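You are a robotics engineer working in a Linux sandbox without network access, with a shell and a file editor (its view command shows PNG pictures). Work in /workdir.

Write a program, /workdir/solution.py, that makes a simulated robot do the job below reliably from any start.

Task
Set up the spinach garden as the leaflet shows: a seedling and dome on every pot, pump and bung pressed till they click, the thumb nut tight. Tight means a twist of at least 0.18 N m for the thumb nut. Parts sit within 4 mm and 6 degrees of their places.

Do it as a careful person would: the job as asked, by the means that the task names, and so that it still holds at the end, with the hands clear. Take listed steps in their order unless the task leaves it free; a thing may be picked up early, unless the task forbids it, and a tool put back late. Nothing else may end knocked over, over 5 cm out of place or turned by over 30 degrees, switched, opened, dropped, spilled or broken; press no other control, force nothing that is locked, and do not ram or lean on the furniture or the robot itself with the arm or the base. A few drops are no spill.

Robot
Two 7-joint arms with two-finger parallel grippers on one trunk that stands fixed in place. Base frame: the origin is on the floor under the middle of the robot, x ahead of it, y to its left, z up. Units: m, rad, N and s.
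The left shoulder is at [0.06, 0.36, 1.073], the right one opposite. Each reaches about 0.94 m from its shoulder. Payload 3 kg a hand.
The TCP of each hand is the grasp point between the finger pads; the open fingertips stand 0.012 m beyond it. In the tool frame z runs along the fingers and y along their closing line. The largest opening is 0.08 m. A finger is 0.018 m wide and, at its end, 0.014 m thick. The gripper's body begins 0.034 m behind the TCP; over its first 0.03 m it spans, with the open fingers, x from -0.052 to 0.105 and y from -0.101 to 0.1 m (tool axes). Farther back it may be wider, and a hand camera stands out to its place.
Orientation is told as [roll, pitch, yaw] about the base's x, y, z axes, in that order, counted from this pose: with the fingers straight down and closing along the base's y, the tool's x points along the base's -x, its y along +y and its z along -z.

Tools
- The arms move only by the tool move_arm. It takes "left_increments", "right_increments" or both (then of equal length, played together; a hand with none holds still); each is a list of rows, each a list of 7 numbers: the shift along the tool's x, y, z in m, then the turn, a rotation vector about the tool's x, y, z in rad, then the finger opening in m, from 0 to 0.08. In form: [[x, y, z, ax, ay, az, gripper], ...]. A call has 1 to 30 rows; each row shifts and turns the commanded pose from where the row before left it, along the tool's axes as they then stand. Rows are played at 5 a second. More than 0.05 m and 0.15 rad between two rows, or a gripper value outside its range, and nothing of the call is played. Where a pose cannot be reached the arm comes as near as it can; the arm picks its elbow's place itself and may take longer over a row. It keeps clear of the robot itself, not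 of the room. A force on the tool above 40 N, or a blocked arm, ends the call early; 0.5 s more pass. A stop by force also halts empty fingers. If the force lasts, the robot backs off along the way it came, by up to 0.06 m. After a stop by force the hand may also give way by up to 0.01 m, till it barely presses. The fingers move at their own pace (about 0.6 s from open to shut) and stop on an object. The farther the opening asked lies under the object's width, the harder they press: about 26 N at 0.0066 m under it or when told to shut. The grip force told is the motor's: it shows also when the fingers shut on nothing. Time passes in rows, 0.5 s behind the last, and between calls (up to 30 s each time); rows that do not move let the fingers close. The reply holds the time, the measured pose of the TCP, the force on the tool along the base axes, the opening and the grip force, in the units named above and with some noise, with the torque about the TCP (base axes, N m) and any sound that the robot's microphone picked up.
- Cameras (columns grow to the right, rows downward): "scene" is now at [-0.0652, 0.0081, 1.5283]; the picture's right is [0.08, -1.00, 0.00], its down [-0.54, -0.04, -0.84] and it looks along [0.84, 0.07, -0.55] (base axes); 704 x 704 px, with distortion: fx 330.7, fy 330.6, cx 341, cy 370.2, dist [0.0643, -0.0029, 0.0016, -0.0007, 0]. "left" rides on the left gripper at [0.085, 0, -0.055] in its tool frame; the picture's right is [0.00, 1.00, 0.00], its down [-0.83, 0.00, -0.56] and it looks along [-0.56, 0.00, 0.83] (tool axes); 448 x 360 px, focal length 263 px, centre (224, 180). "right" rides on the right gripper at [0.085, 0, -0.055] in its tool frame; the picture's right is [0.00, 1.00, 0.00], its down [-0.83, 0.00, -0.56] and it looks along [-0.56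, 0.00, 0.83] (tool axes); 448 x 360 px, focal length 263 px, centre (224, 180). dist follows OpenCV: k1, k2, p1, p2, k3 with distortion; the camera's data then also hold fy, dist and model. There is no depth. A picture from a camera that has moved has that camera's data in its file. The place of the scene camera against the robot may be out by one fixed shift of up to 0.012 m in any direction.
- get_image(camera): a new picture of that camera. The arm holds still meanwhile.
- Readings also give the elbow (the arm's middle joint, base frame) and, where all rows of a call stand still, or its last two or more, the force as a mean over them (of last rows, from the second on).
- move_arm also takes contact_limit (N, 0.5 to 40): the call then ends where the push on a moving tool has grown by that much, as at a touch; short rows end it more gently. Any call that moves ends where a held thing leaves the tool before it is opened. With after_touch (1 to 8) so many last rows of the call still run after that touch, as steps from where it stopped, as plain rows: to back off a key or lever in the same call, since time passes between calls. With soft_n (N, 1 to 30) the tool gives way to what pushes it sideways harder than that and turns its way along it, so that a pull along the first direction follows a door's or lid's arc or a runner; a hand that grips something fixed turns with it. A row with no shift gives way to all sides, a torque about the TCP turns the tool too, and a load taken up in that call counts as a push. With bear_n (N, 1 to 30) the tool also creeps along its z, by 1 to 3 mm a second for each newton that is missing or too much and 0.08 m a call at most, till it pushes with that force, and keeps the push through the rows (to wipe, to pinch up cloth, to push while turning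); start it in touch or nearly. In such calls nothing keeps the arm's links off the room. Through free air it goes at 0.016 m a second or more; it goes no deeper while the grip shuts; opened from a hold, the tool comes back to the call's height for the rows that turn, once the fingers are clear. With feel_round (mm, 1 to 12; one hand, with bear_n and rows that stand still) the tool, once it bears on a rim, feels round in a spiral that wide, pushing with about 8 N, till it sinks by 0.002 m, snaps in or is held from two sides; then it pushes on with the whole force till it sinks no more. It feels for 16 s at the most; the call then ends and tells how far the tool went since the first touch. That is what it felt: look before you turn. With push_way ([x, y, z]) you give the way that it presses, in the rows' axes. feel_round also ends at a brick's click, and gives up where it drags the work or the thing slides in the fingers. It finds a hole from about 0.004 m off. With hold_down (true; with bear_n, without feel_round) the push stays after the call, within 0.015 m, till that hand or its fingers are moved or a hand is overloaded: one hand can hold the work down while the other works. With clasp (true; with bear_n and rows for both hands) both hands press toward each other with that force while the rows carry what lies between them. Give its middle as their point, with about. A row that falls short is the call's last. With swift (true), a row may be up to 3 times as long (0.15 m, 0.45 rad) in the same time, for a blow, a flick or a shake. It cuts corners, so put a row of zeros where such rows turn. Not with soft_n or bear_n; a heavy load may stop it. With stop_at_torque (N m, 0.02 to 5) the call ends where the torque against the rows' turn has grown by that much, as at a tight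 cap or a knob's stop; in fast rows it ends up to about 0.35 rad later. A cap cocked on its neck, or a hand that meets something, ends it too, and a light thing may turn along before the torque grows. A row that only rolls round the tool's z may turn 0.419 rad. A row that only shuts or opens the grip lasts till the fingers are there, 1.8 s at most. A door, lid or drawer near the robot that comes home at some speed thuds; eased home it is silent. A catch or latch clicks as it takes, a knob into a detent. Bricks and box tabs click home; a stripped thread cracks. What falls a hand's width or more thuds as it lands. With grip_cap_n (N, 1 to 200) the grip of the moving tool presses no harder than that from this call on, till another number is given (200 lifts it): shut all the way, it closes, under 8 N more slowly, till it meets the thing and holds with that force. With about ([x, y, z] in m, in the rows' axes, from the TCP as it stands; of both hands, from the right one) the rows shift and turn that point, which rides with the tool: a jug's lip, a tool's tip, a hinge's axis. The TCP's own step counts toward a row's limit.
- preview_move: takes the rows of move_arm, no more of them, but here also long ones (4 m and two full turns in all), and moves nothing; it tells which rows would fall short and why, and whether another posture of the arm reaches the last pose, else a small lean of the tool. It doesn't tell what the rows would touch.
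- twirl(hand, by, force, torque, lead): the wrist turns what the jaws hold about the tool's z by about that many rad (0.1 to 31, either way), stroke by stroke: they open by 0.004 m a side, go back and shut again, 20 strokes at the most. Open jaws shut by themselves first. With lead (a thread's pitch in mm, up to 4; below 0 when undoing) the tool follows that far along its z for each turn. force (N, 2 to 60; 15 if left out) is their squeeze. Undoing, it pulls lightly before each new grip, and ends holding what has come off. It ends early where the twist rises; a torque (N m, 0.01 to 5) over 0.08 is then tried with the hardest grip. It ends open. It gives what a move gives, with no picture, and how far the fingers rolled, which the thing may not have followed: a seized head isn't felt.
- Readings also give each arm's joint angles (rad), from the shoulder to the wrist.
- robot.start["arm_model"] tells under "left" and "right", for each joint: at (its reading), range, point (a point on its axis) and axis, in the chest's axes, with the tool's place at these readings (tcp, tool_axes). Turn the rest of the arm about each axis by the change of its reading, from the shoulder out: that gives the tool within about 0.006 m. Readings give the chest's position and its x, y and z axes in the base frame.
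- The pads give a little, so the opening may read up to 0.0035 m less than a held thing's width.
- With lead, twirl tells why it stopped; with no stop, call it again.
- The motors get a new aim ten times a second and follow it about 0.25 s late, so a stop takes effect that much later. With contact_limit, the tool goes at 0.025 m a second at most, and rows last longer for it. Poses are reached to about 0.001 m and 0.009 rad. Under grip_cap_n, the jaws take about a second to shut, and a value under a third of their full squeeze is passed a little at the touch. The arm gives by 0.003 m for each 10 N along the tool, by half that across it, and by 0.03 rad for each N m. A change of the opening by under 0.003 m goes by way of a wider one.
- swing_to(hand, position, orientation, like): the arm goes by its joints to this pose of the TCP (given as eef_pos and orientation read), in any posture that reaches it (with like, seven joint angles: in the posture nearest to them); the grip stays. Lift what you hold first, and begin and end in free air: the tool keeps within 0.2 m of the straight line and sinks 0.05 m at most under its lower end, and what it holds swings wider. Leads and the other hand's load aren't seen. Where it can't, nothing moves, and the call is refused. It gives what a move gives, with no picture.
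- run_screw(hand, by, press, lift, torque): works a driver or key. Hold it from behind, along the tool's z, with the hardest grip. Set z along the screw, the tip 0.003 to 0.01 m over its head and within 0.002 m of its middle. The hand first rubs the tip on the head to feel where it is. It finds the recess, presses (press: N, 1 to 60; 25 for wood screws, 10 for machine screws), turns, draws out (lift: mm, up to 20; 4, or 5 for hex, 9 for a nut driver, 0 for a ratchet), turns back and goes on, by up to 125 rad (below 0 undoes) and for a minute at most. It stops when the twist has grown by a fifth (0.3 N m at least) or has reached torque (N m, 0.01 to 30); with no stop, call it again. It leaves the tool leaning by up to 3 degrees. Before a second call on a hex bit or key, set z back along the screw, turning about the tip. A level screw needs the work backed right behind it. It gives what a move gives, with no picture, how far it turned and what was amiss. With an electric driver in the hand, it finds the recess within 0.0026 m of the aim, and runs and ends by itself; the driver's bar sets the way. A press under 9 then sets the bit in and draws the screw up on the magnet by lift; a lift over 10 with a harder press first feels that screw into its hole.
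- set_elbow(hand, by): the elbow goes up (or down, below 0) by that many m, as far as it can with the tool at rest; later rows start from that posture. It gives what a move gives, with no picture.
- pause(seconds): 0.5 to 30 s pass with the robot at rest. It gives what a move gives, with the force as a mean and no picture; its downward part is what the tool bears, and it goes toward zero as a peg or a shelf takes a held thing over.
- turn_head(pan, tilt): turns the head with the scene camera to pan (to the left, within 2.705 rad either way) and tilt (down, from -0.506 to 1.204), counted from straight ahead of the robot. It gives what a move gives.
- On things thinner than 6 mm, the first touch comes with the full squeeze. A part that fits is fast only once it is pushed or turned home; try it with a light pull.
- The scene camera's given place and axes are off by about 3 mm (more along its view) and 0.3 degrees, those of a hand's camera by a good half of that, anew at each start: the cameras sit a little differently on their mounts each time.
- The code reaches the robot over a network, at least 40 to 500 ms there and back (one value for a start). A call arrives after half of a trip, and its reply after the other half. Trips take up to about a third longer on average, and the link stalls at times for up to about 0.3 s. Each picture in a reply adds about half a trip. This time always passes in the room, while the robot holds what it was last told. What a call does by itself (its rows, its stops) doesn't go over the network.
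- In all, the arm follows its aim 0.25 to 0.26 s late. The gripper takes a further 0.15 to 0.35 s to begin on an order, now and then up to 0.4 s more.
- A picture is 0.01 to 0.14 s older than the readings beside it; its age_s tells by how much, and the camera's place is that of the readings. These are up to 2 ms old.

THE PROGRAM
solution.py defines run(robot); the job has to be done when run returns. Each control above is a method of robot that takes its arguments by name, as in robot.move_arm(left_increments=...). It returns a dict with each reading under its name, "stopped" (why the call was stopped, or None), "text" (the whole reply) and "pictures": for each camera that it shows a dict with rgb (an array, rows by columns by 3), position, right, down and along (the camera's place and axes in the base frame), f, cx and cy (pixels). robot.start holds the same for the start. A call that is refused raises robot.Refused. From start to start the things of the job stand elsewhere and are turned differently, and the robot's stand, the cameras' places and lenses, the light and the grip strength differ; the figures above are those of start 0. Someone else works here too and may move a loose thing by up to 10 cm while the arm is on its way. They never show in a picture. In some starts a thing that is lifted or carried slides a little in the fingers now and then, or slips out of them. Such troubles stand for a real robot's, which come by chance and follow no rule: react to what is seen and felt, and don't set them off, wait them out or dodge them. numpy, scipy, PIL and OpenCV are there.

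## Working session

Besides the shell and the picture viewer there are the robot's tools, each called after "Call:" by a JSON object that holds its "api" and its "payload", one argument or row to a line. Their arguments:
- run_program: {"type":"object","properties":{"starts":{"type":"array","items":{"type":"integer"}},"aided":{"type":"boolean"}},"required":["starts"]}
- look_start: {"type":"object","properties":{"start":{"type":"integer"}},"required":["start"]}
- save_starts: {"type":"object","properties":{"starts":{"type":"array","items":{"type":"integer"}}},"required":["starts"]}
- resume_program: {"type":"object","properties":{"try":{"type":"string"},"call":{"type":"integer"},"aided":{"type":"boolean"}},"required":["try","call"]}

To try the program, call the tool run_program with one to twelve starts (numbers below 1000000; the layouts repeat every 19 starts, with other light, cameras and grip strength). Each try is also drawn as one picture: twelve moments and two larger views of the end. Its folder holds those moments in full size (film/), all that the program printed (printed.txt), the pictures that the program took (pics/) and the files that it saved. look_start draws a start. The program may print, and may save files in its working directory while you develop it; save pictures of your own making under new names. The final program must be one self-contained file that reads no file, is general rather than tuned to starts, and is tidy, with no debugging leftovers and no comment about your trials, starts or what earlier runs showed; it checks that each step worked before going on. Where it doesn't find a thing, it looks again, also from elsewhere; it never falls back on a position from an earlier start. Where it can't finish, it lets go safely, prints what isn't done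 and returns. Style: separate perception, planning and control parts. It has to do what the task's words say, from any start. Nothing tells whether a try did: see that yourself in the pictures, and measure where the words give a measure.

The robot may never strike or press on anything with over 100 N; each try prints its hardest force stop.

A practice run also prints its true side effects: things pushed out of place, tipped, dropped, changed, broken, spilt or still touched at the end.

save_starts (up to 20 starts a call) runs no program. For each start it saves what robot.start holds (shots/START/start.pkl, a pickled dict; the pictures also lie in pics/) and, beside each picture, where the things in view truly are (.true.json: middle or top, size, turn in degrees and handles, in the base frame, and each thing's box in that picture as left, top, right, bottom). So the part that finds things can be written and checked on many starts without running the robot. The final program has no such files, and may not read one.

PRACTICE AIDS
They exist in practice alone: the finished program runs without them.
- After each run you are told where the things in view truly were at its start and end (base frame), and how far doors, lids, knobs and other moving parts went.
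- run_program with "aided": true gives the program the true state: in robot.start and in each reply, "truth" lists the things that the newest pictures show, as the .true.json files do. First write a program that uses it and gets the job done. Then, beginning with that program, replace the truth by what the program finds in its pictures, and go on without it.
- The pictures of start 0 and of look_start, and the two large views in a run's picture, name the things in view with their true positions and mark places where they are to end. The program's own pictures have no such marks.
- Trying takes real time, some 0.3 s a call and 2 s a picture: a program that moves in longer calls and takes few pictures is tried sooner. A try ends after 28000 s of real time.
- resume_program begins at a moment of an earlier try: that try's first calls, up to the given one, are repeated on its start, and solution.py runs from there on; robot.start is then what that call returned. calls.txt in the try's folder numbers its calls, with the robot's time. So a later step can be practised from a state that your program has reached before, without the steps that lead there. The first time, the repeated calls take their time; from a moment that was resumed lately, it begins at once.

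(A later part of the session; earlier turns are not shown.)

```bash
cd /workdir; wc -l src/*.py; cat src/a_geometry.py src/b_shapes.py
```

```text
  116 src/a_geometry.py
  207 src/b_shapes.py
  359 src/c_perception.py
  439 src/d_planning.py
  118 src/e_arm.py
  526 src/f_job.py
 1765 total
"""Sets up the spinach garden in the order of its leaflet.

The file has five parts: geometry, the shapes of the kit, perception (fitting
those shapes to the hand cameras' pictures), planning (grips, reach and ways)
and control (arm motions, and the job that strings them together).
Units are m, rad and N; sizes of shapes are written in mm.
"""
import contextlib
import functools
import itertools
import re

import cv2
import numpy as np
from scipy import ndimage
from scipy.spatial.transform import Rotation

MM = 0.001
QUARTER = np.pi / 2


class Trouble(Exception):
    """A step did not work out."""


# =============================================================================
# Geometry
# =============================================================================

def rotation(x=0.0, y=0.0, z=0.0):
    """Matrix of a rotation vector."""
    return Rotation.from_rotvec([x, y, z]).as_matrix()


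def rotation_vector(matrix):
    return Rotation.from_matrix(matrix).as_rotvec()


def unit(vectors):
    return vectors / np.linalg.norm(vectors, axis=-1, keepdims=True)


def wrap(angle, period=2 * np.pi):
    return (angle + period / 2) % period - period / 2


class Pose:
    """A place p and axes R; `@` chains poses or maps points."""

    def __init__(self, p=(0, 0, 0), R=None):
        self.p = np.array(p, float)
        self.R = np.eye(3) if R is None else R

    def __matmul__(self, other):
        if isinstance(other, Pose):
            return Pose(self.R @ other.p + self.p, self.R @ other.R)
        return np.asarray(other, float) @ self.R.T + self.p

    def inverse(self):
        return Pose(-self.R.T @ self.p, self.R.T)

    def moved(self, x=0.0, y=0.0, z=0.0):
        return Pose(self.p + [x, y, z], self.R)

    def at_height(self, z):
        return Pose([self.p[0], self.p[1], z], self.R)

    def nudged(self, step, frame):
        """Shifted by step[:3] and turned by step[3:] in the frame's axes, about its origin."""
        turn = rotation(*(frame.R @ step[3:]))
        return Pose(frame.p + turn @ (self.p - frame.p) + frame.R @ step[:3], turn @ self.R)

    @property
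    def yaw(self):
        return float(np.arctan2(self.R[1, 0] - self.R[0, 1], self.R[0, 0] + self.R[1, 1]))

    @property
    def tilt(self):
        return float(np.arccos(np.clip(self.R[2, 2], -1, 1)))


def upright(x=0.0, y=0.0, z=0.0, yaw=0.0):
    return Pose([x, y, z], rotation(z=yaw))


def turn_between(a, b):
    return float(np.linalg.norm(rotation_vector(a.R.T @ b.R)))


def apart(a, b):
    """Level distance between two poses."""
    return float(np.hypot(*(a.p - b.p)[:2]))


FINGERS_DOWN = np.diag([-1.0, 1.0, -1.0])


def tool_pose(p, yaw=0.0, lean=0.0):
    """Tool at p with the fingers down, then leaning ahead and turned about the vertical."""
    return Pose(p, rotation(z=yaw) @ rotation(y=-lean) @ FINGERS_DOWN)


def tool_angles(tool):
    """Heading, pitch and roll of a tool; the heading is counted so that the wrists never pass its jump."""
    yaw, pitch, roll = Rotation.from_matrix(tool.R @ FINGERS_DOWN).as_euler("ZYX")
    return np.array([wrap(yaw - 0.9) + 0.9, pitch, roll])


def heading(tool):
    return float(tool_angles(tool)[0])


def turning(start, goal, share):
    """The tool's axes a share of the way through a turn."""
    angles = (1 - share) * tool_angles(start) + share * tool_angles(goal)
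    return Rotation.from_euler("ZYX", angles).as_matrix() @ FINGERS_DOWN
# =============================================================================
# Shapes of the kit
# Each has its origin in the middle of its underside, x to its back, z up.
# =============================================================================

def line_samples(a, b, spacing=2 * MM, most=30):
    """Points along a straight edge, and its direction at each."""
    a, b = np.asarray(a, float), np.asarray(b, float)
    length = np.linalg.norm(b - a)
    count = int(np.clip(length / spacing, 3, most))
    share = (np.arange(count) + 0.8) / (count + 0.6)
    return a + share[:, None] * (b - a), np.tile((b - a) / length, (count, 1))


class Block:
    """A box, or a box-shaped hole. `edges` names the crisp ones: top, bottom, sides."""

    def __init__(self, x, y, depth, width, low, high, edges="", hole=False):
        self.middle = np.array([x, y, (low + high) / 2]) * MM
        self.half = np.array([depth, width, high - low]) * MM / 2
        self.heights = np.array([low, high]) * MM
        self.edges, self.hole = edges, hole

    def contains(self, points, margin):
        return (np.abs(points - self.middle) < self.half - margin).all(-1)

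    def samples(self, edges, eye):
        corners = [(1, 1), (1, -1), (-1, -1), (-1, 1), (1, 1)]
        ends = []
        for a, b in zip(corners, corners[1:]):
            ends += [((*a, 1), (*b, 1))] * ("t" in edges)
            ends += [((*a, -1), (*b, -1))] * ("b" in edges)
            ends += [((*a, -1), (*a, 1))] * ("s" in edges)
        return [line_samples(self.middle + self.half * a, self.middle + self.half * b) for a, b in ends]


class Round:
    """An upright cylinder or cone, or such a hole."""

    def __init__(self, x, y, r_low, r_high, low, high, edges="", hole=False):
        self.axis = np.array([x, y]) * MM
        self.radii = np.array([r_low, r_high]) * MM
        self.heights = np.array([low, high]) * MM
        self.edges, self.hole = edges, hole

    def radius(self, z):
        (r0, r1), (z0, z1) = self.radii, self.heights
        return r0 + (z - z0) * (r1 - r0) / (z1 - z0)

    def contains(self, points, margin):
        z = points[..., 2]
        off = np.hypot(points[..., 0] - self.axis[0], points[..., 1] - self.axis[1])
        return (z > self.heights[0] + margin) & (z < self.heights[1] - margin) & (off < self.radius(z) - margin)

    def samples(self, edges, eye):
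        found = []
        for name, r, z in zip("bt", self.radii, self.heights):
            if name in edges:
                a = np.linspace(0, 2 * np.pi, int(np.clip(np.pi * r / MM, 16, 48)), endpoint=False)
                points = np.c_[self.axis + r * np.c_[np.cos(a), np.sin(a)], np.full(len(a), z)]
                found.append((points, np.c_[-np.sin(a), np.cos(a), 0 * a]))
        if "s" in edges:
            dx, dy = eye[:2] - self.axis
            spread = np.arccos(np.clip(self.radius(eye[2]) / max(np.hypot(dx, dy), MM), -1, 1))
            for a in np.arctan2(dy, dx) + np.array([spread, -spread]):
                out = np.array([np.cos(a), np.sin(a)])
                found.append(line_samples(*[(*(self.axis + r * out), z) for r, z in zip(self.radii, self.heights)]))
        return found


class Shape:
    """Solids and holes, laid on each other in order; the edges of `inner` pieces show through its walls."""

    SIGHT_STEPS = np.r_[np.arange(0.8, 12, 0.8), np.arange(12, 130, 2.5)] * MM

    def __init__(self, name, pieces, colour=None, spots=(), is_round=False, inner=()):
        self.name, self.pieces, self.is_round, self.inner = name, pieces, is_round, inner
        self.colour, self.spots = colour, np.array(spots, float).reshape(-1, 3) * MM
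        self.hull = np.vstack([points for piece in pieces if not piece.hole
                               for points, _ in piece.samples("tbs", np.array([1.0, 0, 0]))])
        self.middle = (self.hull.min(0) + self.hull.max(0)) / 2
        self.radius = float(np.linalg.norm(self.hull - self.middle, axis=1).max())

    def fills(self, points, margin):
        solid = np.zeros(points.shape[:-1], bool)
        for piece in self.pieces:
            if piece.hole:
                solid &= ~piece.contains(points, -abs(margin))
            else:
                solid |= piece.contains(points, margin)
        return solid

    @functools.cache
    def skin(self, spacing):
        """Points all over the surface."""
        axes = [np.linspace(low, high, int((high - low) / spacing) + 2) for low, high in zip(self.hull.min(0), self.hull.max(0))]
        axes[2] = np.union1d(axes[2], [piece.heights for piece in self.pieces])
        grid = np.stack(np.meshgrid(*axes, indexing="ij"), -1)
        solid = self.fills(grid, -1e-6)
        return grid[solid & ~ndimage.binary_erosion(solid)]

    def hides(self, points, eye):
        """Which points this shape covers from the eye (all in the shape's frame)."""
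        sight = unit(eye - points)
        return self.fills(points[:, None] + sight[:, None] * self.SIGHT_STEPS[:, None], 0.2 * MM).any(1)

    def outline(self, eye):
        """Edge points seen from the eye, and the edges' directions there."""
        found = [edge for piece in self.pieces for edge in piece.samples(piece.edges, eye)]
        points, directions = (np.vstack(column) for column in zip(*found))
        seen = ~self.hides(points, eye)
        found = [(points[seen], directions[seen])] + [edge for piece in self.inner for edge in piece.samples(piece.edges, eye)]
        return [np.vstack(column) for column in zip(*found)]


def ring(radius, z, count=8):
    return [(radius * np.cos(a), radius * np.sin(a), z) for a in np.linspace(0, 2 * np.pi, count, endpoint=False)]


POT_HOLES = [(20, y) for y in (84, 28, -28, -84)]
STICK_HOLE, BUNG_HOLE, DECK_HANDLE = (-38, 75), (-38, -75), (-38, 0)
CRADLE, SOCKET, LAMP_HOLE = (-36, 0), (87, 0), (68, 0)
RIM_HEIGHT, LEDGE_HEIGHT, DECK_TOP = 76, 66, 74

TANK_PIECES = [
    Block(0, 0, 144, 242, 0, RIM_HEIGHT, "ts"), Block(0, 0, 136.2, 234.2, LEDGE_HEIGHT, RIM_HEIGHT, "t", hole=True),
    Block(0, 0, 127, 225, 8, LEDGE_HEIGHT, hole=True),
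    Block(*SOCKET, 30.2, 30.2, 0, RIM_HEIGHT, "t"), Block(*SOCKET, 18.7, 18.7, 20, RIM_HEIGHT, "t", hole=True)]
TANK = Shape("tank", TANK_PIECES + [
    Block(*CRADLE, 37.4, 47.3, 8, 16, "t"), Block(*CRADLE, 31.7, 41.7, 8, 16, hole=True)],
    "pale", [(x, y, RIM_HEIGHT) for x in (-70, 70) for y in (-90, -30, 30, 90)])


def deck_pieces(z, edges):
    holes = [(*hole, 17) for hole in POT_HOLES] + [(*STICK_HOLE, 5.5), (*BUNG_HOLE, 12.6)]
    return ([Block(0, 0, 134, 232.2, z, z + 8, edges)]
            + [Round(x, y, r, r, z, z + 8, "t", hole=True) for x, y, r in holes]
            + [Block(*DECK_HANDLE, 11.4, 43, z + 8, z + 27.7)])


DECK_SPOTS = [(x, y) for x in (-58, -12, 55) for y in (-104, -52, 0, 52, 104)]
DECK = Shape("deck", deck_pieces(0, "t"), "green", [(*spot, 8) for spot in DECK_SPOTS])
GARDEN = Shape("tank with its deck", TANK_PIECES + deck_pieces(LEDGE_HEIGHT, ""), "green",
               [(*spot, DECK_TOP) for spot in DECK_SPOTS])
LAMP = Shape("lamp", [
    Block(0, 0, 65.2, 200.3, 2, 16, "t"), Block(58.2, 0, 51.2, 32.1, 0, 18, "ts"),
    Block(*LAMP_HOLE, 12.6, 12.6, 0, 18, "t", hole=True)],
    "pale", [(x, y, 16) for x in (-15, 15) for y in (-70, -25, 25, 70)])
PUMP = Shape("pump", [Block(0, 0, 29.2, 39.2, 0, 29.8, "tbs"), Round(0, 0, 4.9, 4.9, 29.8, 43.5, "ts")],
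             "black", [(x, y, 29.6) for x in (-10, 10) for y in (-14, 14)])
BUNG = Shape("bung", [Round(0, 0, 12, 12, 0, 7.8, "b"), Round(0, 0, 16.7, 16.7, 7.8, 19.1, "tbs")],
             "blue", ring(9, 19), is_round=True)
STICK = Shape("level stick", [Round(0, 0, 4.7, 4.7, 0, 50.5, "bs"), Round(0, 0, 9.2, 9.2, 50.5, 63, "tbs")],
              "red", ring(4, 60), is_round=True)
POT = Shape("pot", [Round(0, 0, 14.4, 15.9, 0, 32.2, "bs"), Round(0, 0, 23.4, 23.4, 32.2, 35.1, "tb"),
                    Round(0, 0, 17.2, 17.2, 35.1, 45, "ts"), Round(0, 0, 13.3, 13.3, 3, 45, "t", hole=True)],
            "black", ring(15, 45), is_round=True)
SEEDLING = Shape("seedling", [Round(0, 0, 8.7, 10.9, 0.7, 5, "b"), Round(0, 0, 10.9, 12, 5, 51, "ts")],
                 "brown", ring(0, 42, 1) + ring(5, 40, 4), is_round=True)
LEAVES = Shape("leaves", [Round(0, 0, 15, 15, 56, 66)])
DOME = Shape("dome", [Round(0, 0, 22.2, 21.8, 0, 44, "bs"), Round(0, 0, 21.8, 16.1, 44, 50, "ts")],
             "pale", ring(9, 50), is_round=True, inner=[Round(0, 0, 19.1, 19.1, 0, 44, "b")])
POST = Shape("post", [Block(0, 0, 17.5, 17.5, 0, 175.4, "tbs"), Block(0, 0, 11.7, 11.7, 175.4, 191.7, "ts"),
                      Round(0, 0, 3, 3, 191.7, 204.5, "s")])
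NUT = Shape("thumb nut", [Round(0, 0, 7, 7, 0, 3.5), Round(0, 0, 14.4, 14.4, 3.5, 16, "tbs"),
                          Round(0, 0, 2.8, 2.8, 0, 16, "t", hole=True)], "black", ring(8, 16), is_round=True)

# The kit's tray: where it holds its parts, from the middle of the row of pots.
TRAY_COLUMNS = (102, 34, -34, -102)
TRAY_PLACES = {
    POT: [(0, y) for y in TRAY_COLUMNS], SEEDLING: [(67, y) for y in TRAY_COLUMNS],
    DOME: [(135.2, y) for y in TRAY_COLUMNS], PUMP: [(203.2, -102)], NUT: [(203.2, -34)],
    BUNG: [(203.2, 34)], STICK: [(203.2, 102)], POST: [(270.4, 0)]}
TRAY = Shape("tray", [piece for y in TRAY_COLUMNS for piece in (
    Round(0, y, 23.4, 23.4, 32.2, 35.1, "t"), Round(0, y, 17.2, 17.2, 35.1, 45),
    Round(67, y, 15.4, 15.4, 0, 16, "ts"), Round(67, y, 11.2, 12, 16, 51, "s"),
    Round(135.2, y, 22.1, 22.1, 0, 44, "bs"))] + [
    Block(203.2, -102, 29.2, 39.2, 0, 29.6, "t"), Round(203.2, -34, 14.4, 14.4, 3.5, 16, "t"),
    Round(203.2, 34, 16.7, 16.7, 7.8, 19.1, "t"), Round(203.2, 102, 9.2, 9.2, 50.5, 63, "tbs"),
    Block(270.4, 0, 26.7, 26.7, 0, 34.3, "ts")], "black", [(0, y, 40) for y in TRAY_COLUMNS])

BARE_TRAY = Shape("bare tray", [
    Block(135.5, 0, 339, 274, -8, 0), *[Round(67, y, 15.4, 15.4, 0, 16) for y in TRAY_COLUMNS],
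    Round(203.2, 102, 10, 10, 0, 25), Block(270.4, 0, 26.7, 26.7, 0, 34.3)])
MAT = Shape("mat", [Block(84, 0, 339, 280, -16, -8), *[Block(0, y, 110, 8, -8, 0) for y in (-42, 42)]])

# Heights over the table at which the kit is laid out.
TRAY_LEVEL, DECK_LEVEL, LAMP_LEVEL = 8 * MM, 16 * MM, 8 * MM


@functools.cache
def hand_shape(opening, spare=0):
    """The gripper with its camera in the tool frame; all but the fingers wider by `spare` mm each side."""
    half = opening / MM / 2
    fingers = [Block(0, side * (half + out), depth, width, low, high) for side in (-1, 1)
               for out, depth, width, low, high in ((7, 18, 14, -7, 12), (14, 20, 20, -20, -7), (22, 20, 22, -34, -20))]
    body = [Block(x, 0, depth + 2 * spare, width + 2 * spare, low, high) for x, depth, width, low, high in (
        (0, 44, 204, -105, -34), (-41, 24, 38, -84, -44), (88, 36, 32, -82, -44), (50, 60, 16, -95, -62))]
    return Shape("hand", fingers + body + [Round(0, 0, 88, 88, -150, -105), Round(0, 0, 55, 55, -250, -150)])


def hand_points(opening, spare=0):
    return hand_shape(round(opening, 3), spare).skin(4 * MM)


# A joint of the wrist, about its middle.
KNUCKLE = 0.06 * np.vstack([ring(np.sin(a), -np.cos(a), 24) for a in np.linspace(0.15, 2.4, 10)])
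```

```bash
cd /workdir; cat src/d_planning.py
```

```text
# =============================================================================
# Planning
# =============================================================================

TABLE, TABLE_FRONT, WALL = 0.74, 0.535, -0.565
SHOULDERS = {"left": np.array([0.06, 0.36, 1.073]), "right": np.array([0.06, -0.36, 1.073])}
UPPER_ARM, FOREARM, FOREARM_KINK = 0.3266, 0.3928, 0.2116
WRIST_DEPTH, WRIST_OFFSET = 0.207, 0.088
EASY_STRETCH, FULL_STRETCH = 0.70, 0.715
TIP = 12 * MM           # from the TCP to the fingertips
FINGER_ROOM = 14 * MM   # by which the fingers open wider than a part
WAY_MARGIN = 12 * MM    # kept under hand and part on their way
MOST_LEAN = 0.8         # of a tool that takes or sets down a fallen part
TOPPLED, UPSIDE_DOWN = 0.7, 2.5     # tilts between which a part lies


class Posture:
    """An arm with its elbow on top and its tool at a pose, or at each of an array of places."""

    def __init__(self, side, tool):
        fingers, base = tool.R[:, 2], tool @ (0, 0, -WRIST_DEPTH) - SHOULDERS[side]
        forearm = base * (1, 1, 0)
        for _ in range(3):
            hinge = unit(np.cross(forearm, fingers))
            wrist = base - WRIST_OFFSET * np.cross(fingers, hinge)
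            stretch, ahead = np.linalg.norm(wrist, axis=-1, keepdims=True), unit(wrist * (1, 1, 0))
            fold = np.arccos(np.minimum((stretch ** 2 + FOREARM ** 2 - UPPER_ARM ** 2) / (2 * stretch * FOREARM), 1))
            slope = np.arcsin(wrist[..., 2:] / stretch) - fold - FOREARM_KINK
            forearm = np.cos(slope) * ahead + np.sin(slope) * (0, 0, 1)
        self.stretch, self.sideways = stretch[..., 0], np.cross((0, 0, 1), ahead)
        self.wrist, self.forearm, self.hinge = wrist + SHOULDERS[side], forearm, hinge
        self.twist = np.arccos(np.clip((self.sideways * hinge).sum(-1), -1, 1))
        self.bend = np.arccos(forearm @ fingers)
        self.roll = wrap(np.arctan2(np.cross(hinge, tool.R[:, 1]) @ fingers, hinge @ tool.R[:, 1]) + 0.8) - 0.8

    def is_sound(self, stretch):
        """Whether the joints are within their ranges, and the wrist far from straight, where it would flip over."""
        return (self.stretch <= stretch) & (self.twist < 1.4) & (self.bend > 0.33) & (-3.45 < self.roll) & (self.roll < 1.95)

    def wrist_points(self):
        fork = self.wrist + 0.08 * self.hinge
        return np.vstack([KNUCKLE + middle for middle in (self.wrist, fork, fork - 0.1 * self.forearm)])


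def can_reach(side, tool):
    """Whether an arm can take a pose, with its hand clear of the wall."""
    return bool(Posture(side, tool).is_sound(FULL_STRETCH) and (tool @ hand_shape(WIDE_OPEN).hull)[:, 1].min() > WALL)


def arm_points(side, tool, opening, spare=0):
    """Points of the hand and the wrist in the frame of a tool at this pose."""
    return np.vstack([hand_points(opening, spare), tool.inverse() @ Posture(side, tool).wrist_points()])


def lean_to_reach(side, point, yaw, least=0.0, most=0.5):
    """The smallest lean ahead with which the arm reaches a point at ease."""
    for lean in np.arange(least, most, 0.025):
        if Posture(side, tool_pose(point, yaw, lean)).stretch <= EASY_STRETCH:
            return float(lean)
    return most


def viewpoint(side, target, distance, yaw=0.0, lean=0.0):
    """Tool pose from which the hand camera has a point in its middle; leaning more if reach asks for it."""
    while True:
        camera = tool_pose((0, 0, 0), yaw, lean) @ CAMERA
        tool = tool_pose(np.asarray(target) - distance * camera.R[:, 2] - camera.p, yaw, lean)
        if yaw != 0 or lean > 0.5 or Posture(side, tool).stretch <= EASY_STRETCH:
            return tool
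        lean += 0.05


class Relief:
    """Heights of the table and of all that stands on it, on a grid."""

    CORNER, CELL, CELLS = np.array([0.3, -0.8]), 2 * MM, np.array([450, 800])

    def __init__(self, things):
        self.exact = np.full(self.CELLS, TABLE)
        for shape, pose in things:
            points = pose @ shape.skin(1.4 * MM if shape.radius < 0.2 else 1.9 * MM)
            np.maximum.at(self.exact, self.cells(points), points[:, 2])
        self.padded = cv2.dilate(self.exact, np.ones((5, 5)))

    def cells(self, points):
        index = np.clip(((points[..., :2] - self.CORNER) / self.CELL).astype(int), 0, self.CELLS - 1)
        return index[..., 0], index[..., 1]

    def depths(self, points, padded=False):
        """How far each point lies under the surface; `padded` makes all things 4 mm wider each side."""
        return (self.padded if padded else self.exact)[self.cells(points)] - points[..., 2]

    def clear_height(self, tool, body):
        """The lowest height at which a tool, with these points in its frame, is clear of everything."""
        return float(self.depths(tool.at_height(0) @ body, padded=True).max())

    def clear_heights(self, axes, body, xs, ys):
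        """That height for a tool with given axes near each node of a grid."""
        points = body @ axes.T
        points = points[np.argsort(points[:, 2])]
        underside = points[np.unique(np.round(points[:, :2] / 0.008) @ (1000, 1), return_index=True)[1]]
        nodes = np.stack(np.meshgrid(xs, ys, [0.0], indexing="ij"), -1)
        return cv2.dilate(self.depths(nodes + underside, padded=True).max(-1), np.ones((3, 3)))

    def crowding(self, side, tool, opening):
        """How much of the hand would meet something at this pose, and how much would come close."""
        points = tool @ arm_points(side, tool, opening)
        return [int((self.depths(points, padded) > 0).sum()) for padded in (False, True)]

    def rest(self, shape, pose, shifts=np.zeros((1, 3))):
        """The level shifts of a part, each with the rise or drop that sets it down on the surface."""
        points = pose @ shape.skin(shape.radius / 12)
        points = points[points[:, 2] <= np.median(points[:, 2])]
        points = points[:: max(1, len(points) // 150)]
        return np.c_[shifts[:, :2], self.depths(points + shifts[:, None] * (1, 1, 0)).max(1)]


def plan_route(side, start, goal, body, load, relief, floor):
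    """Start, two corners and goal of a route that is short and low, and takes the load over clear ground.

    The hand turns between the two corners.
    """
    pitch, turn = 0.01, np.linalg.norm(tool_angles(goal) - tool_angles(start))
    xs = np.arange(0.46, 0.97, pitch)
    ys = np.arange(max(min(start.p[1], goal.p[1]) - 0.1, -0.56), max(start.p[1], goal.p[1]) + 0.1, pitch)
    x, y = np.meshgrid(xs, ys, indexing="ij")
    costs = []
    for share in np.linspace(0, 1, 2 + int(turn / 0.4)):
        axes = turning(start, goal, share)
        heights = np.maximum(relief.clear_heights(axes, body, xs, ys) + WAY_MARGIN, floor)
        cost = heights - floor + 0.03 + 1.0 * (y + (body @ axes[1]).min() < WALL)
        cost += 0.5 * ~Posture(side, Pose(np.dstack([x, y, heights]), axes)).is_sound(EASY_STRETCH + 0.005)
        if len(load):
            outline = load @ axes.T * (1, 1, 0)
            cost += 0.15 * (relief.clear_heights(np.eye(3), outline, xs, ys) > TABLE + 0.03)
            cost += 0.3 * (x + outline[:, 0].mean() < TABLE_FRONT + 0.065)
        costs.append(cost)

    def leg(a, b, cost, least=0.0):
        points = a[..., None, :] + (np.arange(24)[:, None] + 0.5) / 24 * (b - a)[..., None, :]
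        nodes = np.clip(np.round((points - (xs[0], ys[0])) / pitch).astype(int), 0, np.array(cost.shape) - 1)
        length = np.linalg.norm(b - a, axis=-1)
        return cost[nodes[..., 0], nodes[..., 1]].mean(-1) * np.maximum(length, least) + 4e-4 * (length > 0)

    corners = np.vstack([start.p[:2], goal.p[:2], np.dstack([x, y])[2::3, ::3].reshape(-1, 2)])
    total = (leg(corners[0], corners, costs[0])[:, None] + leg(corners, corners[1], costs[-1])
             + leg(corners[:, None], corners, np.max(costs, axis=0), 0.04 * turn))
    return corners[[0, *np.unravel_index(total.argmin(), total.shape), 1]], turn


def plan_way(side, start, goal, opening, load, relief, floor):
    """Tool poses from over the start to over the goal, above `floor` only where the points of hand and load need it."""
    route, turn = plan_route(side, start, goal, np.vstack([hand_points(opening, 8), load]), load, relief, floor)
    poses = [start]
    for index, (a, b) in enumerate(zip(route, route[1:])):
        rows = int(np.ceil(max(np.linalg.norm(b - a) / 0.033, turn / 0.12 * (index == 1))))
        for share in np.linspace(0, 1, 4 * rows + 1)[1:]:
            poses.append(Pose([*(a + share * (b - a)), 0], turning(start, goal, np.clip(index - 1 + share, 0, 1))))
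    heights = []
    for pose in poses:
        pose = pose.at_height(floor)
        needed = relief.clear_height(pose, np.vstack([arm_points(side, pose, opening, 8), load])) + WAY_MARGIN
        heights.append(max(needed, floor if Posture(side, pose).stretch < EASY_STRETCH else min(floor, goal.p[2])))
    heights = ndimage.maximum_filter1d(heights, 9)[::4]
    heights = ndimage.grey_closing(np.r_[[start.p[2]] * 3, heights, [goal.p[2]] * 3], 3)[3:-3]
    heights = np.maximum(heights, np.minimum(np.maximum.accumulate(heights), goal.p[2]))
    return [pose.at_height(height) for pose, height in zip(poses[::4], heights)]


ANY_TURN = sorted(np.arange(-15, 17) * np.pi / 16, key=abs)
QUARTER_TURNS, HALF_TURNS, NO_TURN = [0.0, -QUARTER, QUARTER, np.pi], [0.0, np.pi], [0.0]


class Handling:
    """How a kind of part is held and set in. Lengths are given in mm.

    point: where the TCP goes, in the part's frame; width: the part's width there;
    yaw, lean: of the tool against the part; top: height that open fingers must clear;
    entry: how far over its seat the part first meets the rim of its place;
    hover: how far over its seat it is carried; play: how far off it may be and still go in;
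    grips, seats: the turns of the part after which it can be held, and set in, the same way;
    squeeze: the most that the fingers may press on it, in N;
    waists: heights at which it can be held when it has fallen over;
    wobble: the tilt from which it rights itself, in rad; None if it does not stand by itself.
    """

    def __init__(self, side, point, width, yaw, lean, top, entry, hover, play,
                 grips=ANY_TURN, seats=ANY_TURN, squeeze=200, waists=(), wobble=None):
        self.side, self.yaw, self.lean, self.squeeze, self.wobble = side, yaw, lean, squeeze, wobble
        self.point, self.width, self.top = np.array(point) * MM, width * MM, top * MM
        self.entry, self.hover, self.play = entry * MM, hover * MM, play * MM
        self.grips, self.seats, self.waists = grips, seats, np.array(waists) * MM
        self.opening = self.width + FINGER_ROOM


HANDLING = {
    PUMP: Handling("right", (0, 0, 43.5), 9.8, 0, 0, 44, 8, 85, 1.2, seats=HALF_TURNS, waists=[24, 15], wobble=0.35),
    DECK: Handling("left", (*DECK_HANDLE, 22), 11.4, -QUARTER, 0, 28, 10, 30, 1.0, HALF_TURNS, NO_TURN),
    STICK: Handling("right", (0, 0, 64.5), 18.4, 0, 0.15, 66, 50.5, 80, 0.9, waists=[62, 57, 25]),
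    BUNG: Handling("right", (0, 0, 22), 33.4, 0, 0, 19, 8, 30, 0.9, waists=[18, 13], wobble=0.35),
    POT: Handling("right", (0, 0, 49.3), 34.4, QUARTER, 0, 45, 32, 58, 2.0, waists=[19, 14, 8], wobble=0.2),
    SEEDLING: Handling("right", (0, 0, 55.5), 24, QUARTER, 0, 70, 42, 62, 2.0, squeeze=12, waists=[44, 30, 14], wobble=0.1),
    DOME: Handling("right", (0, 0, 40), 44.2, QUARTER, 0, 50, 10, 48, 1.2, squeeze=10, waists=[36, 24, 12], wobble=0.3),
    POST: Handling("right", (0, 0, 174), 17.5, 0, 0.3, 205, 50, 95, 0.9, QUARTER_TURNS, QUARTER_TURNS,
                   waists=[168, 130, 95, 50, 15]),
    LAMP: Handling("left", (46, 0, 16), 32.1, 0, 0.1, 18, 16.5, 45, 1.2, NO_TURN, NO_TURN),
    NUT: Handling("right", (0, 0, 17), 28.8, 0, 0, 16, 11, 45, 1.0, waists=[15, 10], wobble=0.3),
}

# Heights of the seats in the tank's frame, in mm.
PUMP_SEAT, DECK_SEAT, POST_SEAT = 8, LEDGE_HEIGHT, 26
BUNG_SEAT, STICK_SEAT, POT_SEAT = DECK_TOP - 7.8, DECK_TOP - 50.5, DECK_TOP - 32.2
SEEDLING_SEAT, DOME_SEAT, LAMP_SEAT = POT_SEAT + 3, POT_SEAT + 35.1, POST_SEAT + 175.4
NUT_SEAT = LAMP_SEAT + 18


class Step:
    """One part of the leaflet: its shape, which one of its kind, and its seat in the tank's frame."""

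    def __init__(self, shape, place, height, number=0):
        self.shape, self.number, self.handling = shape, number, HANDLING[shape]
        self.seat = upright(place[0] * MM, place[1] * MM, height * MM)
        self.girth = self.handling.width if shape in (DECK, LAMP) else np.ptp(shape.hull[:, 1])
        self.name = shape.name + (f" {number + 1}" if len(TRAY_PLACES.get(shape, ())) > 1 else "")


def leaflet_steps():
    steps = [Step(PUMP, CRADLE, PUMP_SEAT), Step(DECK, (0, 0), DECK_SEAT),
             Step(STICK, STICK_HOLE, STICK_SEAT), Step(BUNG, BUNG_HOLE, BUNG_SEAT)]
    for shape, height in ((POT, POT_SEAT), (SEEDLING, SEEDLING_SEAT), (DOME, DOME_SEAT)):
        steps += [Step(shape, hole, height, number) for number, hole in enumerate(POT_HOLES)]
    return steps + [Step(POST, SOCKET, POST_SEAT), Step(LAMP, (SOCKET[0] - LAMP_HOLE[0], 0), LAMP_SEAT),
                    Step(NUT, SOCKET, NUT_SEAT)]


class Layout:
    """Where everything is thought to be: loose parts in the base frame, fitted ones on their seats."""

    def __init__(self, steps, tank, tray, deck):
        self.tank, self.tray, self.mat = tank, tray, deck
        self.loose = {step: self.home(step) for step in steps}
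        self.fitted = []

    def home(self, step):
        """Where the kit has a part laid out."""
        if step.shape is DECK:
            return self.mat
        if step.shape is LAMP:
            return (self.mat @ upright(0.152)).at_height(TABLE + LAMP_LEVEL)
        return self.tray @ upright(*np.array(TRAY_PLACES[step.shape][step.number]) * MM)

    def has(self, shape):
        return any(step.shape is shape for step in self.fitted)

    def tank_shape(self):
        return GARDEN if self.has(DECK) else TANK

    def parts(self, but=None):
        """Shapes and poses of the loose parts, and of those fitted to the tank with its deck."""
        placed = {**self.loose, **{step: self.tank @ step.seat for step in self.fitted if step.shape is not DECK}}
        return [(step.shape, pose) for step, pose in placed.items() if step is not but]

    def things(self, but=None):
        return self.parts(but) + [(self.tank_shape(), self.tank), (BARE_TRAY, self.tray)]

    def relief(self, but=None, others=()):
        leaves = [(LEAVES, pose) for shape, pose in self.parts(but) if shape is SEEDLING]
        return Relief([*self.things(but), *leaves, (MAT, self.mat), *others])

    def spare_places(self, step):
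        """Level places where a part might be set down, the nearest to its own first."""
        homes = [self.tray @ upright(x * MM, y * MM) for x in (10, 135, 203) for y in TRAY_COLUMNS]
        behind = [self.tank @ upright(x, y) for x in (0.16, 0.2) for y in (-0.07, -0.02, 0.03)]
        return sorted(homes, key=lambda place: apart(place, self.home(step))) + behind

    def work_place(self):
        """Where the tank is worked on: square, between tray and mat, and within reach of both hands."""
        tray_edge, mat_edge = (self.tray @ (0.03, 0.137, 0))[1], (self.mat @ (-0.05, -0.135, 0))[1]
        y = min((tray_edge + mat_edge) / 2, tray_edge + 0.150)
        return upright(self.tray.p[0] + 0.03, y, TABLE, (self.tray.yaw + self.mat.yaw) / 4)

    def tank_is_astray(self):
        place = self.work_place()
        return apart(self.tank, place) > 0.04 or abs(self.tank.yaw - place.yaw) > 0.35

    def uppermost(self):
        """The fitted parts on the deck that have nothing on them yet, and the lamp."""
        tops = {tuple(step.seat.p[:2]): step for step in self.fitted if step.shape not in (PUMP, DECK)}
        return list(tops.values())

    def review_poses(self):
        """Poses of the right hand from which its camera sees the whole garden."""
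        high = 0.08 * self.has(POST)
        return [tool_pose(self.tank @ (x, y, z + high), yaw, lean) for x, y, z, yaw, lean in (
            (-0.05, 0, 0.22, 0.0, 0.3), (0.02, -0.12, 0.26, QUARTER, 0.0), (-0.05, 0.08, 0.2, 0.0, 0.2))]

    def parking(self, side):
        """Where a hand waits, clear of the other one; from there the right camera sees the tank."""
        if side == "left":
            return tool_pose((self.mat.p[0] - 0.05, self.mat.p[1] + 0.06, TABLE + 0.25))
        return tool_pose((self.tank.p[0] + 0.03, self.tank.p[1] - 0.27, TABLE + 0.29), QUARTER)


class Grasp:
    """A tool pose, the point of the part that it holds, the part's width there, and the opening that goes round it."""

    def __init__(self, tool, point, width, room=FINGER_ROOM):
        self.tool, self.point, self.width, self.opening = tool, point, width, width + room

    def is_like(self, other, turn=0.3):
        return turn_between(self.tool, other.tool) < turn and apart(self.tool, other.tool) < 0.012


def awkwardness(side, tool, opening, relief):
    """What speaks against a tool pose, the weightiest first: the arm cannot take it, things in the way, things close by."""
    return [False, *relief.crowding(side, tool, opening)] if can_reach(side, tool) else [True, 0, 0]


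def least_awkward(costs):
    """Index of the best choice; the first and natural one may have things close by."""
    return 0 if not any(costs[0][:-1]) else costs.index(min(costs))


def slant_of(grip):
    """The lean that has to be taken from a tool to have its part upright."""
    return float(np.arctan2(grip.R[0, 2], -grip.R[2, 2]))


def standing_grasps(how, part):
    point, slant = part @ how.point, part.R @ rotation(z=-part.yaw)
    for room, turn in itertools.product((FINGER_ROOM, FINGER_ROOM / 2), how.grips):
        yaw = wrap(part.yaw + how.yaw + turn)
        lean = lean_to_reach(how.side, point, yaw, how.lean, 0.45) if abs(yaw) < 0.8 else 0.0
        yield Grasp(Pose(point, slant @ tool_pose(point, yaw, lean).R), how.point, how.width, room)


def fallen_grasps(step, part, relief):
    """Grasps across a toppled part, first those that come most from its top end, so that it can be stood up."""
    how, skin = step.handling, step.shape.skin(1.4 * MM)
    toward = np.arctan2(part.R[1, 2], part.R[0, 2])
    yaws = ANY_TURN[::2] if part.tilt > UPSIDE_DOWN else (toward, toward + np.pi)
    tools = [tool_pose((0, 0, 0), yaw, lean) for yaw in yaws for lean in (-MOST_LEAN, -0.6, -0.3, 0.0, 0.25, 0.45)]
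    tools.sort(key=lambda tool: round(tool.R[:, 2] @ part.R[:, 2], 2))
    for room, tool, z in itertools.product((FINGER_ROOM, FINGER_ROOM / 2), tools, how.waists):
        point = np.array([0, 0, z])
        waist = skin[np.abs(skin[:, 2] - min(z, how.top - 3 * MM)) < 1.5 * MM]
        width, tool = np.ptp(waist @ part.R.T @ tool.R[:, 1]) + 0.5 * MM, Pose(part @ point, tool.R)
        rise = relief.depths(tool @ hand_points(width + room)).max() + 1.5 * MM
        tool = tool.moved(z=np.clip(rise, 0, 7 * MM))
        if not hand_shape(round(width + 2 * MM, 3)).fills(tool.inverse() @ part @ skin[::3], 0).any():
            yield Grasp(tool, point, width, room)


def plan_grasp(step, part, relief, failed=(), planned=None):
    """A grasp of a part from a side that is free, and unlike those that failed; None if it is out of reach.

    One that was planned before is kept unless another is much better.
    """
    how, choices, costs = step.handling, [], []
    for grasp in standing_grasps(how, part) if part.tilt < TOPPLED else fallen_grasps(step, part, relief):
        beyond, blocked, close = awkwardness(how.side, grasp.tool, grasp.opening, relief)
        weight = 0.5 if planned and grasp.is_like(planned, 0.1) else 1
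        choices.append(grasp)
        costs.append([beyond, sum(map(grasp.is_like, failed)), int(weight * blocked), int(weight * close)])
        if not any(costs[-1]):
            break
    return choices[least_awkward(costs)] if costs and not min(costs)[0] else None


def headroom(step, part):
    """How far the open fingers must rise from their grasp to be clear of a part."""
    return step.handling.top + TIP - step.handling.point[2] + 0.03 * np.sin(part.tilt)


def squared_grip(how, point, tool, part):
    """The part's pose in the tool frame once the pads have squared it and centred this point of it."""
    grip = tool.inverse() @ part
    if how.grips is ANY_TURN:
        across = (0, 1, 0) - grip.R[1, 2] * grip.R[:, 2]
    else:
        across = max((grip.R @ rotation(z=how.yaw + turn) @ (0, 1, 0) for turn in how.grips), key=lambda axis: axis[1])
    R = rotation(*np.cross(across, (0, 1, 0))) @ grip.R
    return Pose((grip @ point) * (1, 0, 1) - R @ point, R)


def plan_seating(how, seat, grip, opening, relief):
    """A seat's pose, turned so that the hand that holds the part has room and reach; and whether it has."""
    choices = sorted((seat @ upright(yaw=turn) for turn in how.seats),
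                     key=lambda place: abs(heading(place @ grip.inverse()) - how.yaw))
    costs = [awkwardness(how.side, choice @ grip.inverse(), opening, relief) for choice in choices]
    best = least_awkward(costs)
    return choices[best], not any(costs[best][:2]) and abs(slant_of(grip)) < MOST_LEAN + 0.05


def resting_leans(step, grip):
    """Leans of the tool at which its part can be let go, each with the lean that it would have once the part has
    settled: standing if that can be done, else lying."""
    how, slant = step.handling, slant_of(grip)
    ways = [(np.copysign(lying_tilt(step.shape), slant) - slant, 0.3)]
    ways = [(-slant, how.wobble)] * (how.wobble is not None) + ways
    return [(lean, settled) for settled, wobble in ways
            for lean in dict.fromkeys(settled - np.clip(settled, -play, play) for play in (0, wobble / 2, wobble))
            if abs(lean) < MOST_LEAN + 0.05]


def plan_setting_down(step, grip, layout, failed=()):
    """Where a held part can be set down so that it gets a better grip from there: its pose as it touches down,
    and once it has settled."""
    how, shape, relief = step.handling, step.shape, layout.relief(but=step)
    if shape in (DECK, LAMP):
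        return layout.home(step), layout.home(step)

    def on(spot, yaw, lean):
        R = tool_pose((0, 0, 0), yaw, lean).R @ grip.R
        return Pose(spot.p - R @ shape.middle, R).at_height(spot.p[2] - (shape.hull @ R[2]).min())

    def is_free(tool, opening):
        return not any(awkwardness(how.side, tool, opening, relief)) and not any(map(Grasp(tool, None, 0).is_like, failed))

    yaws = sorted(np.arange(-4, 9) * np.pi / 8, key=lambda yaw: abs(yaw - QUARTER))
    for (lean, settled), spot, yaw in itertools.product(resting_leans(step, grip), layout.spare_places(step), yaws):
        place, rest = on(spot, yaw, lean), on(spot, yaw, settled)
        if relief.depths(rest @ shape.hull, padded=True).max() < MM and is_free(place @ grip.inverse(), step.girth + FINGER_ROOM):
            again = plan_grasp(step, rest, relief)
            if (again and is_free(again.tool, again.opening)
                    and abs(slant_of(again.tool.inverse() @ rest)) < MOST_LEAN + (how.wobble or 0) / 2):
                return place, rest
    raise Trouble("there is no room to set it down")


def next_offset(misses, play):
    """Where a hole most likely is, from where it was thought to be, given the offsets at which it was missed."""
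    steps = np.arange(-12, 13) * play / 3
    grid = np.array([(x, y) for x in steps for y in steps])
    chance = (1 + (grid ** 2).sum(1) / (1.5 * play) ** 2) ** -2.0
    for miss in misses:
        chance[np.linalg.norm(grid - miss, axis=1) < play] *= 0.1
    within = np.linalg.norm(grid[:, None] - grid, axis=2) < 0.8 * play
    return grid[np.argmax(within @ chance)]
```

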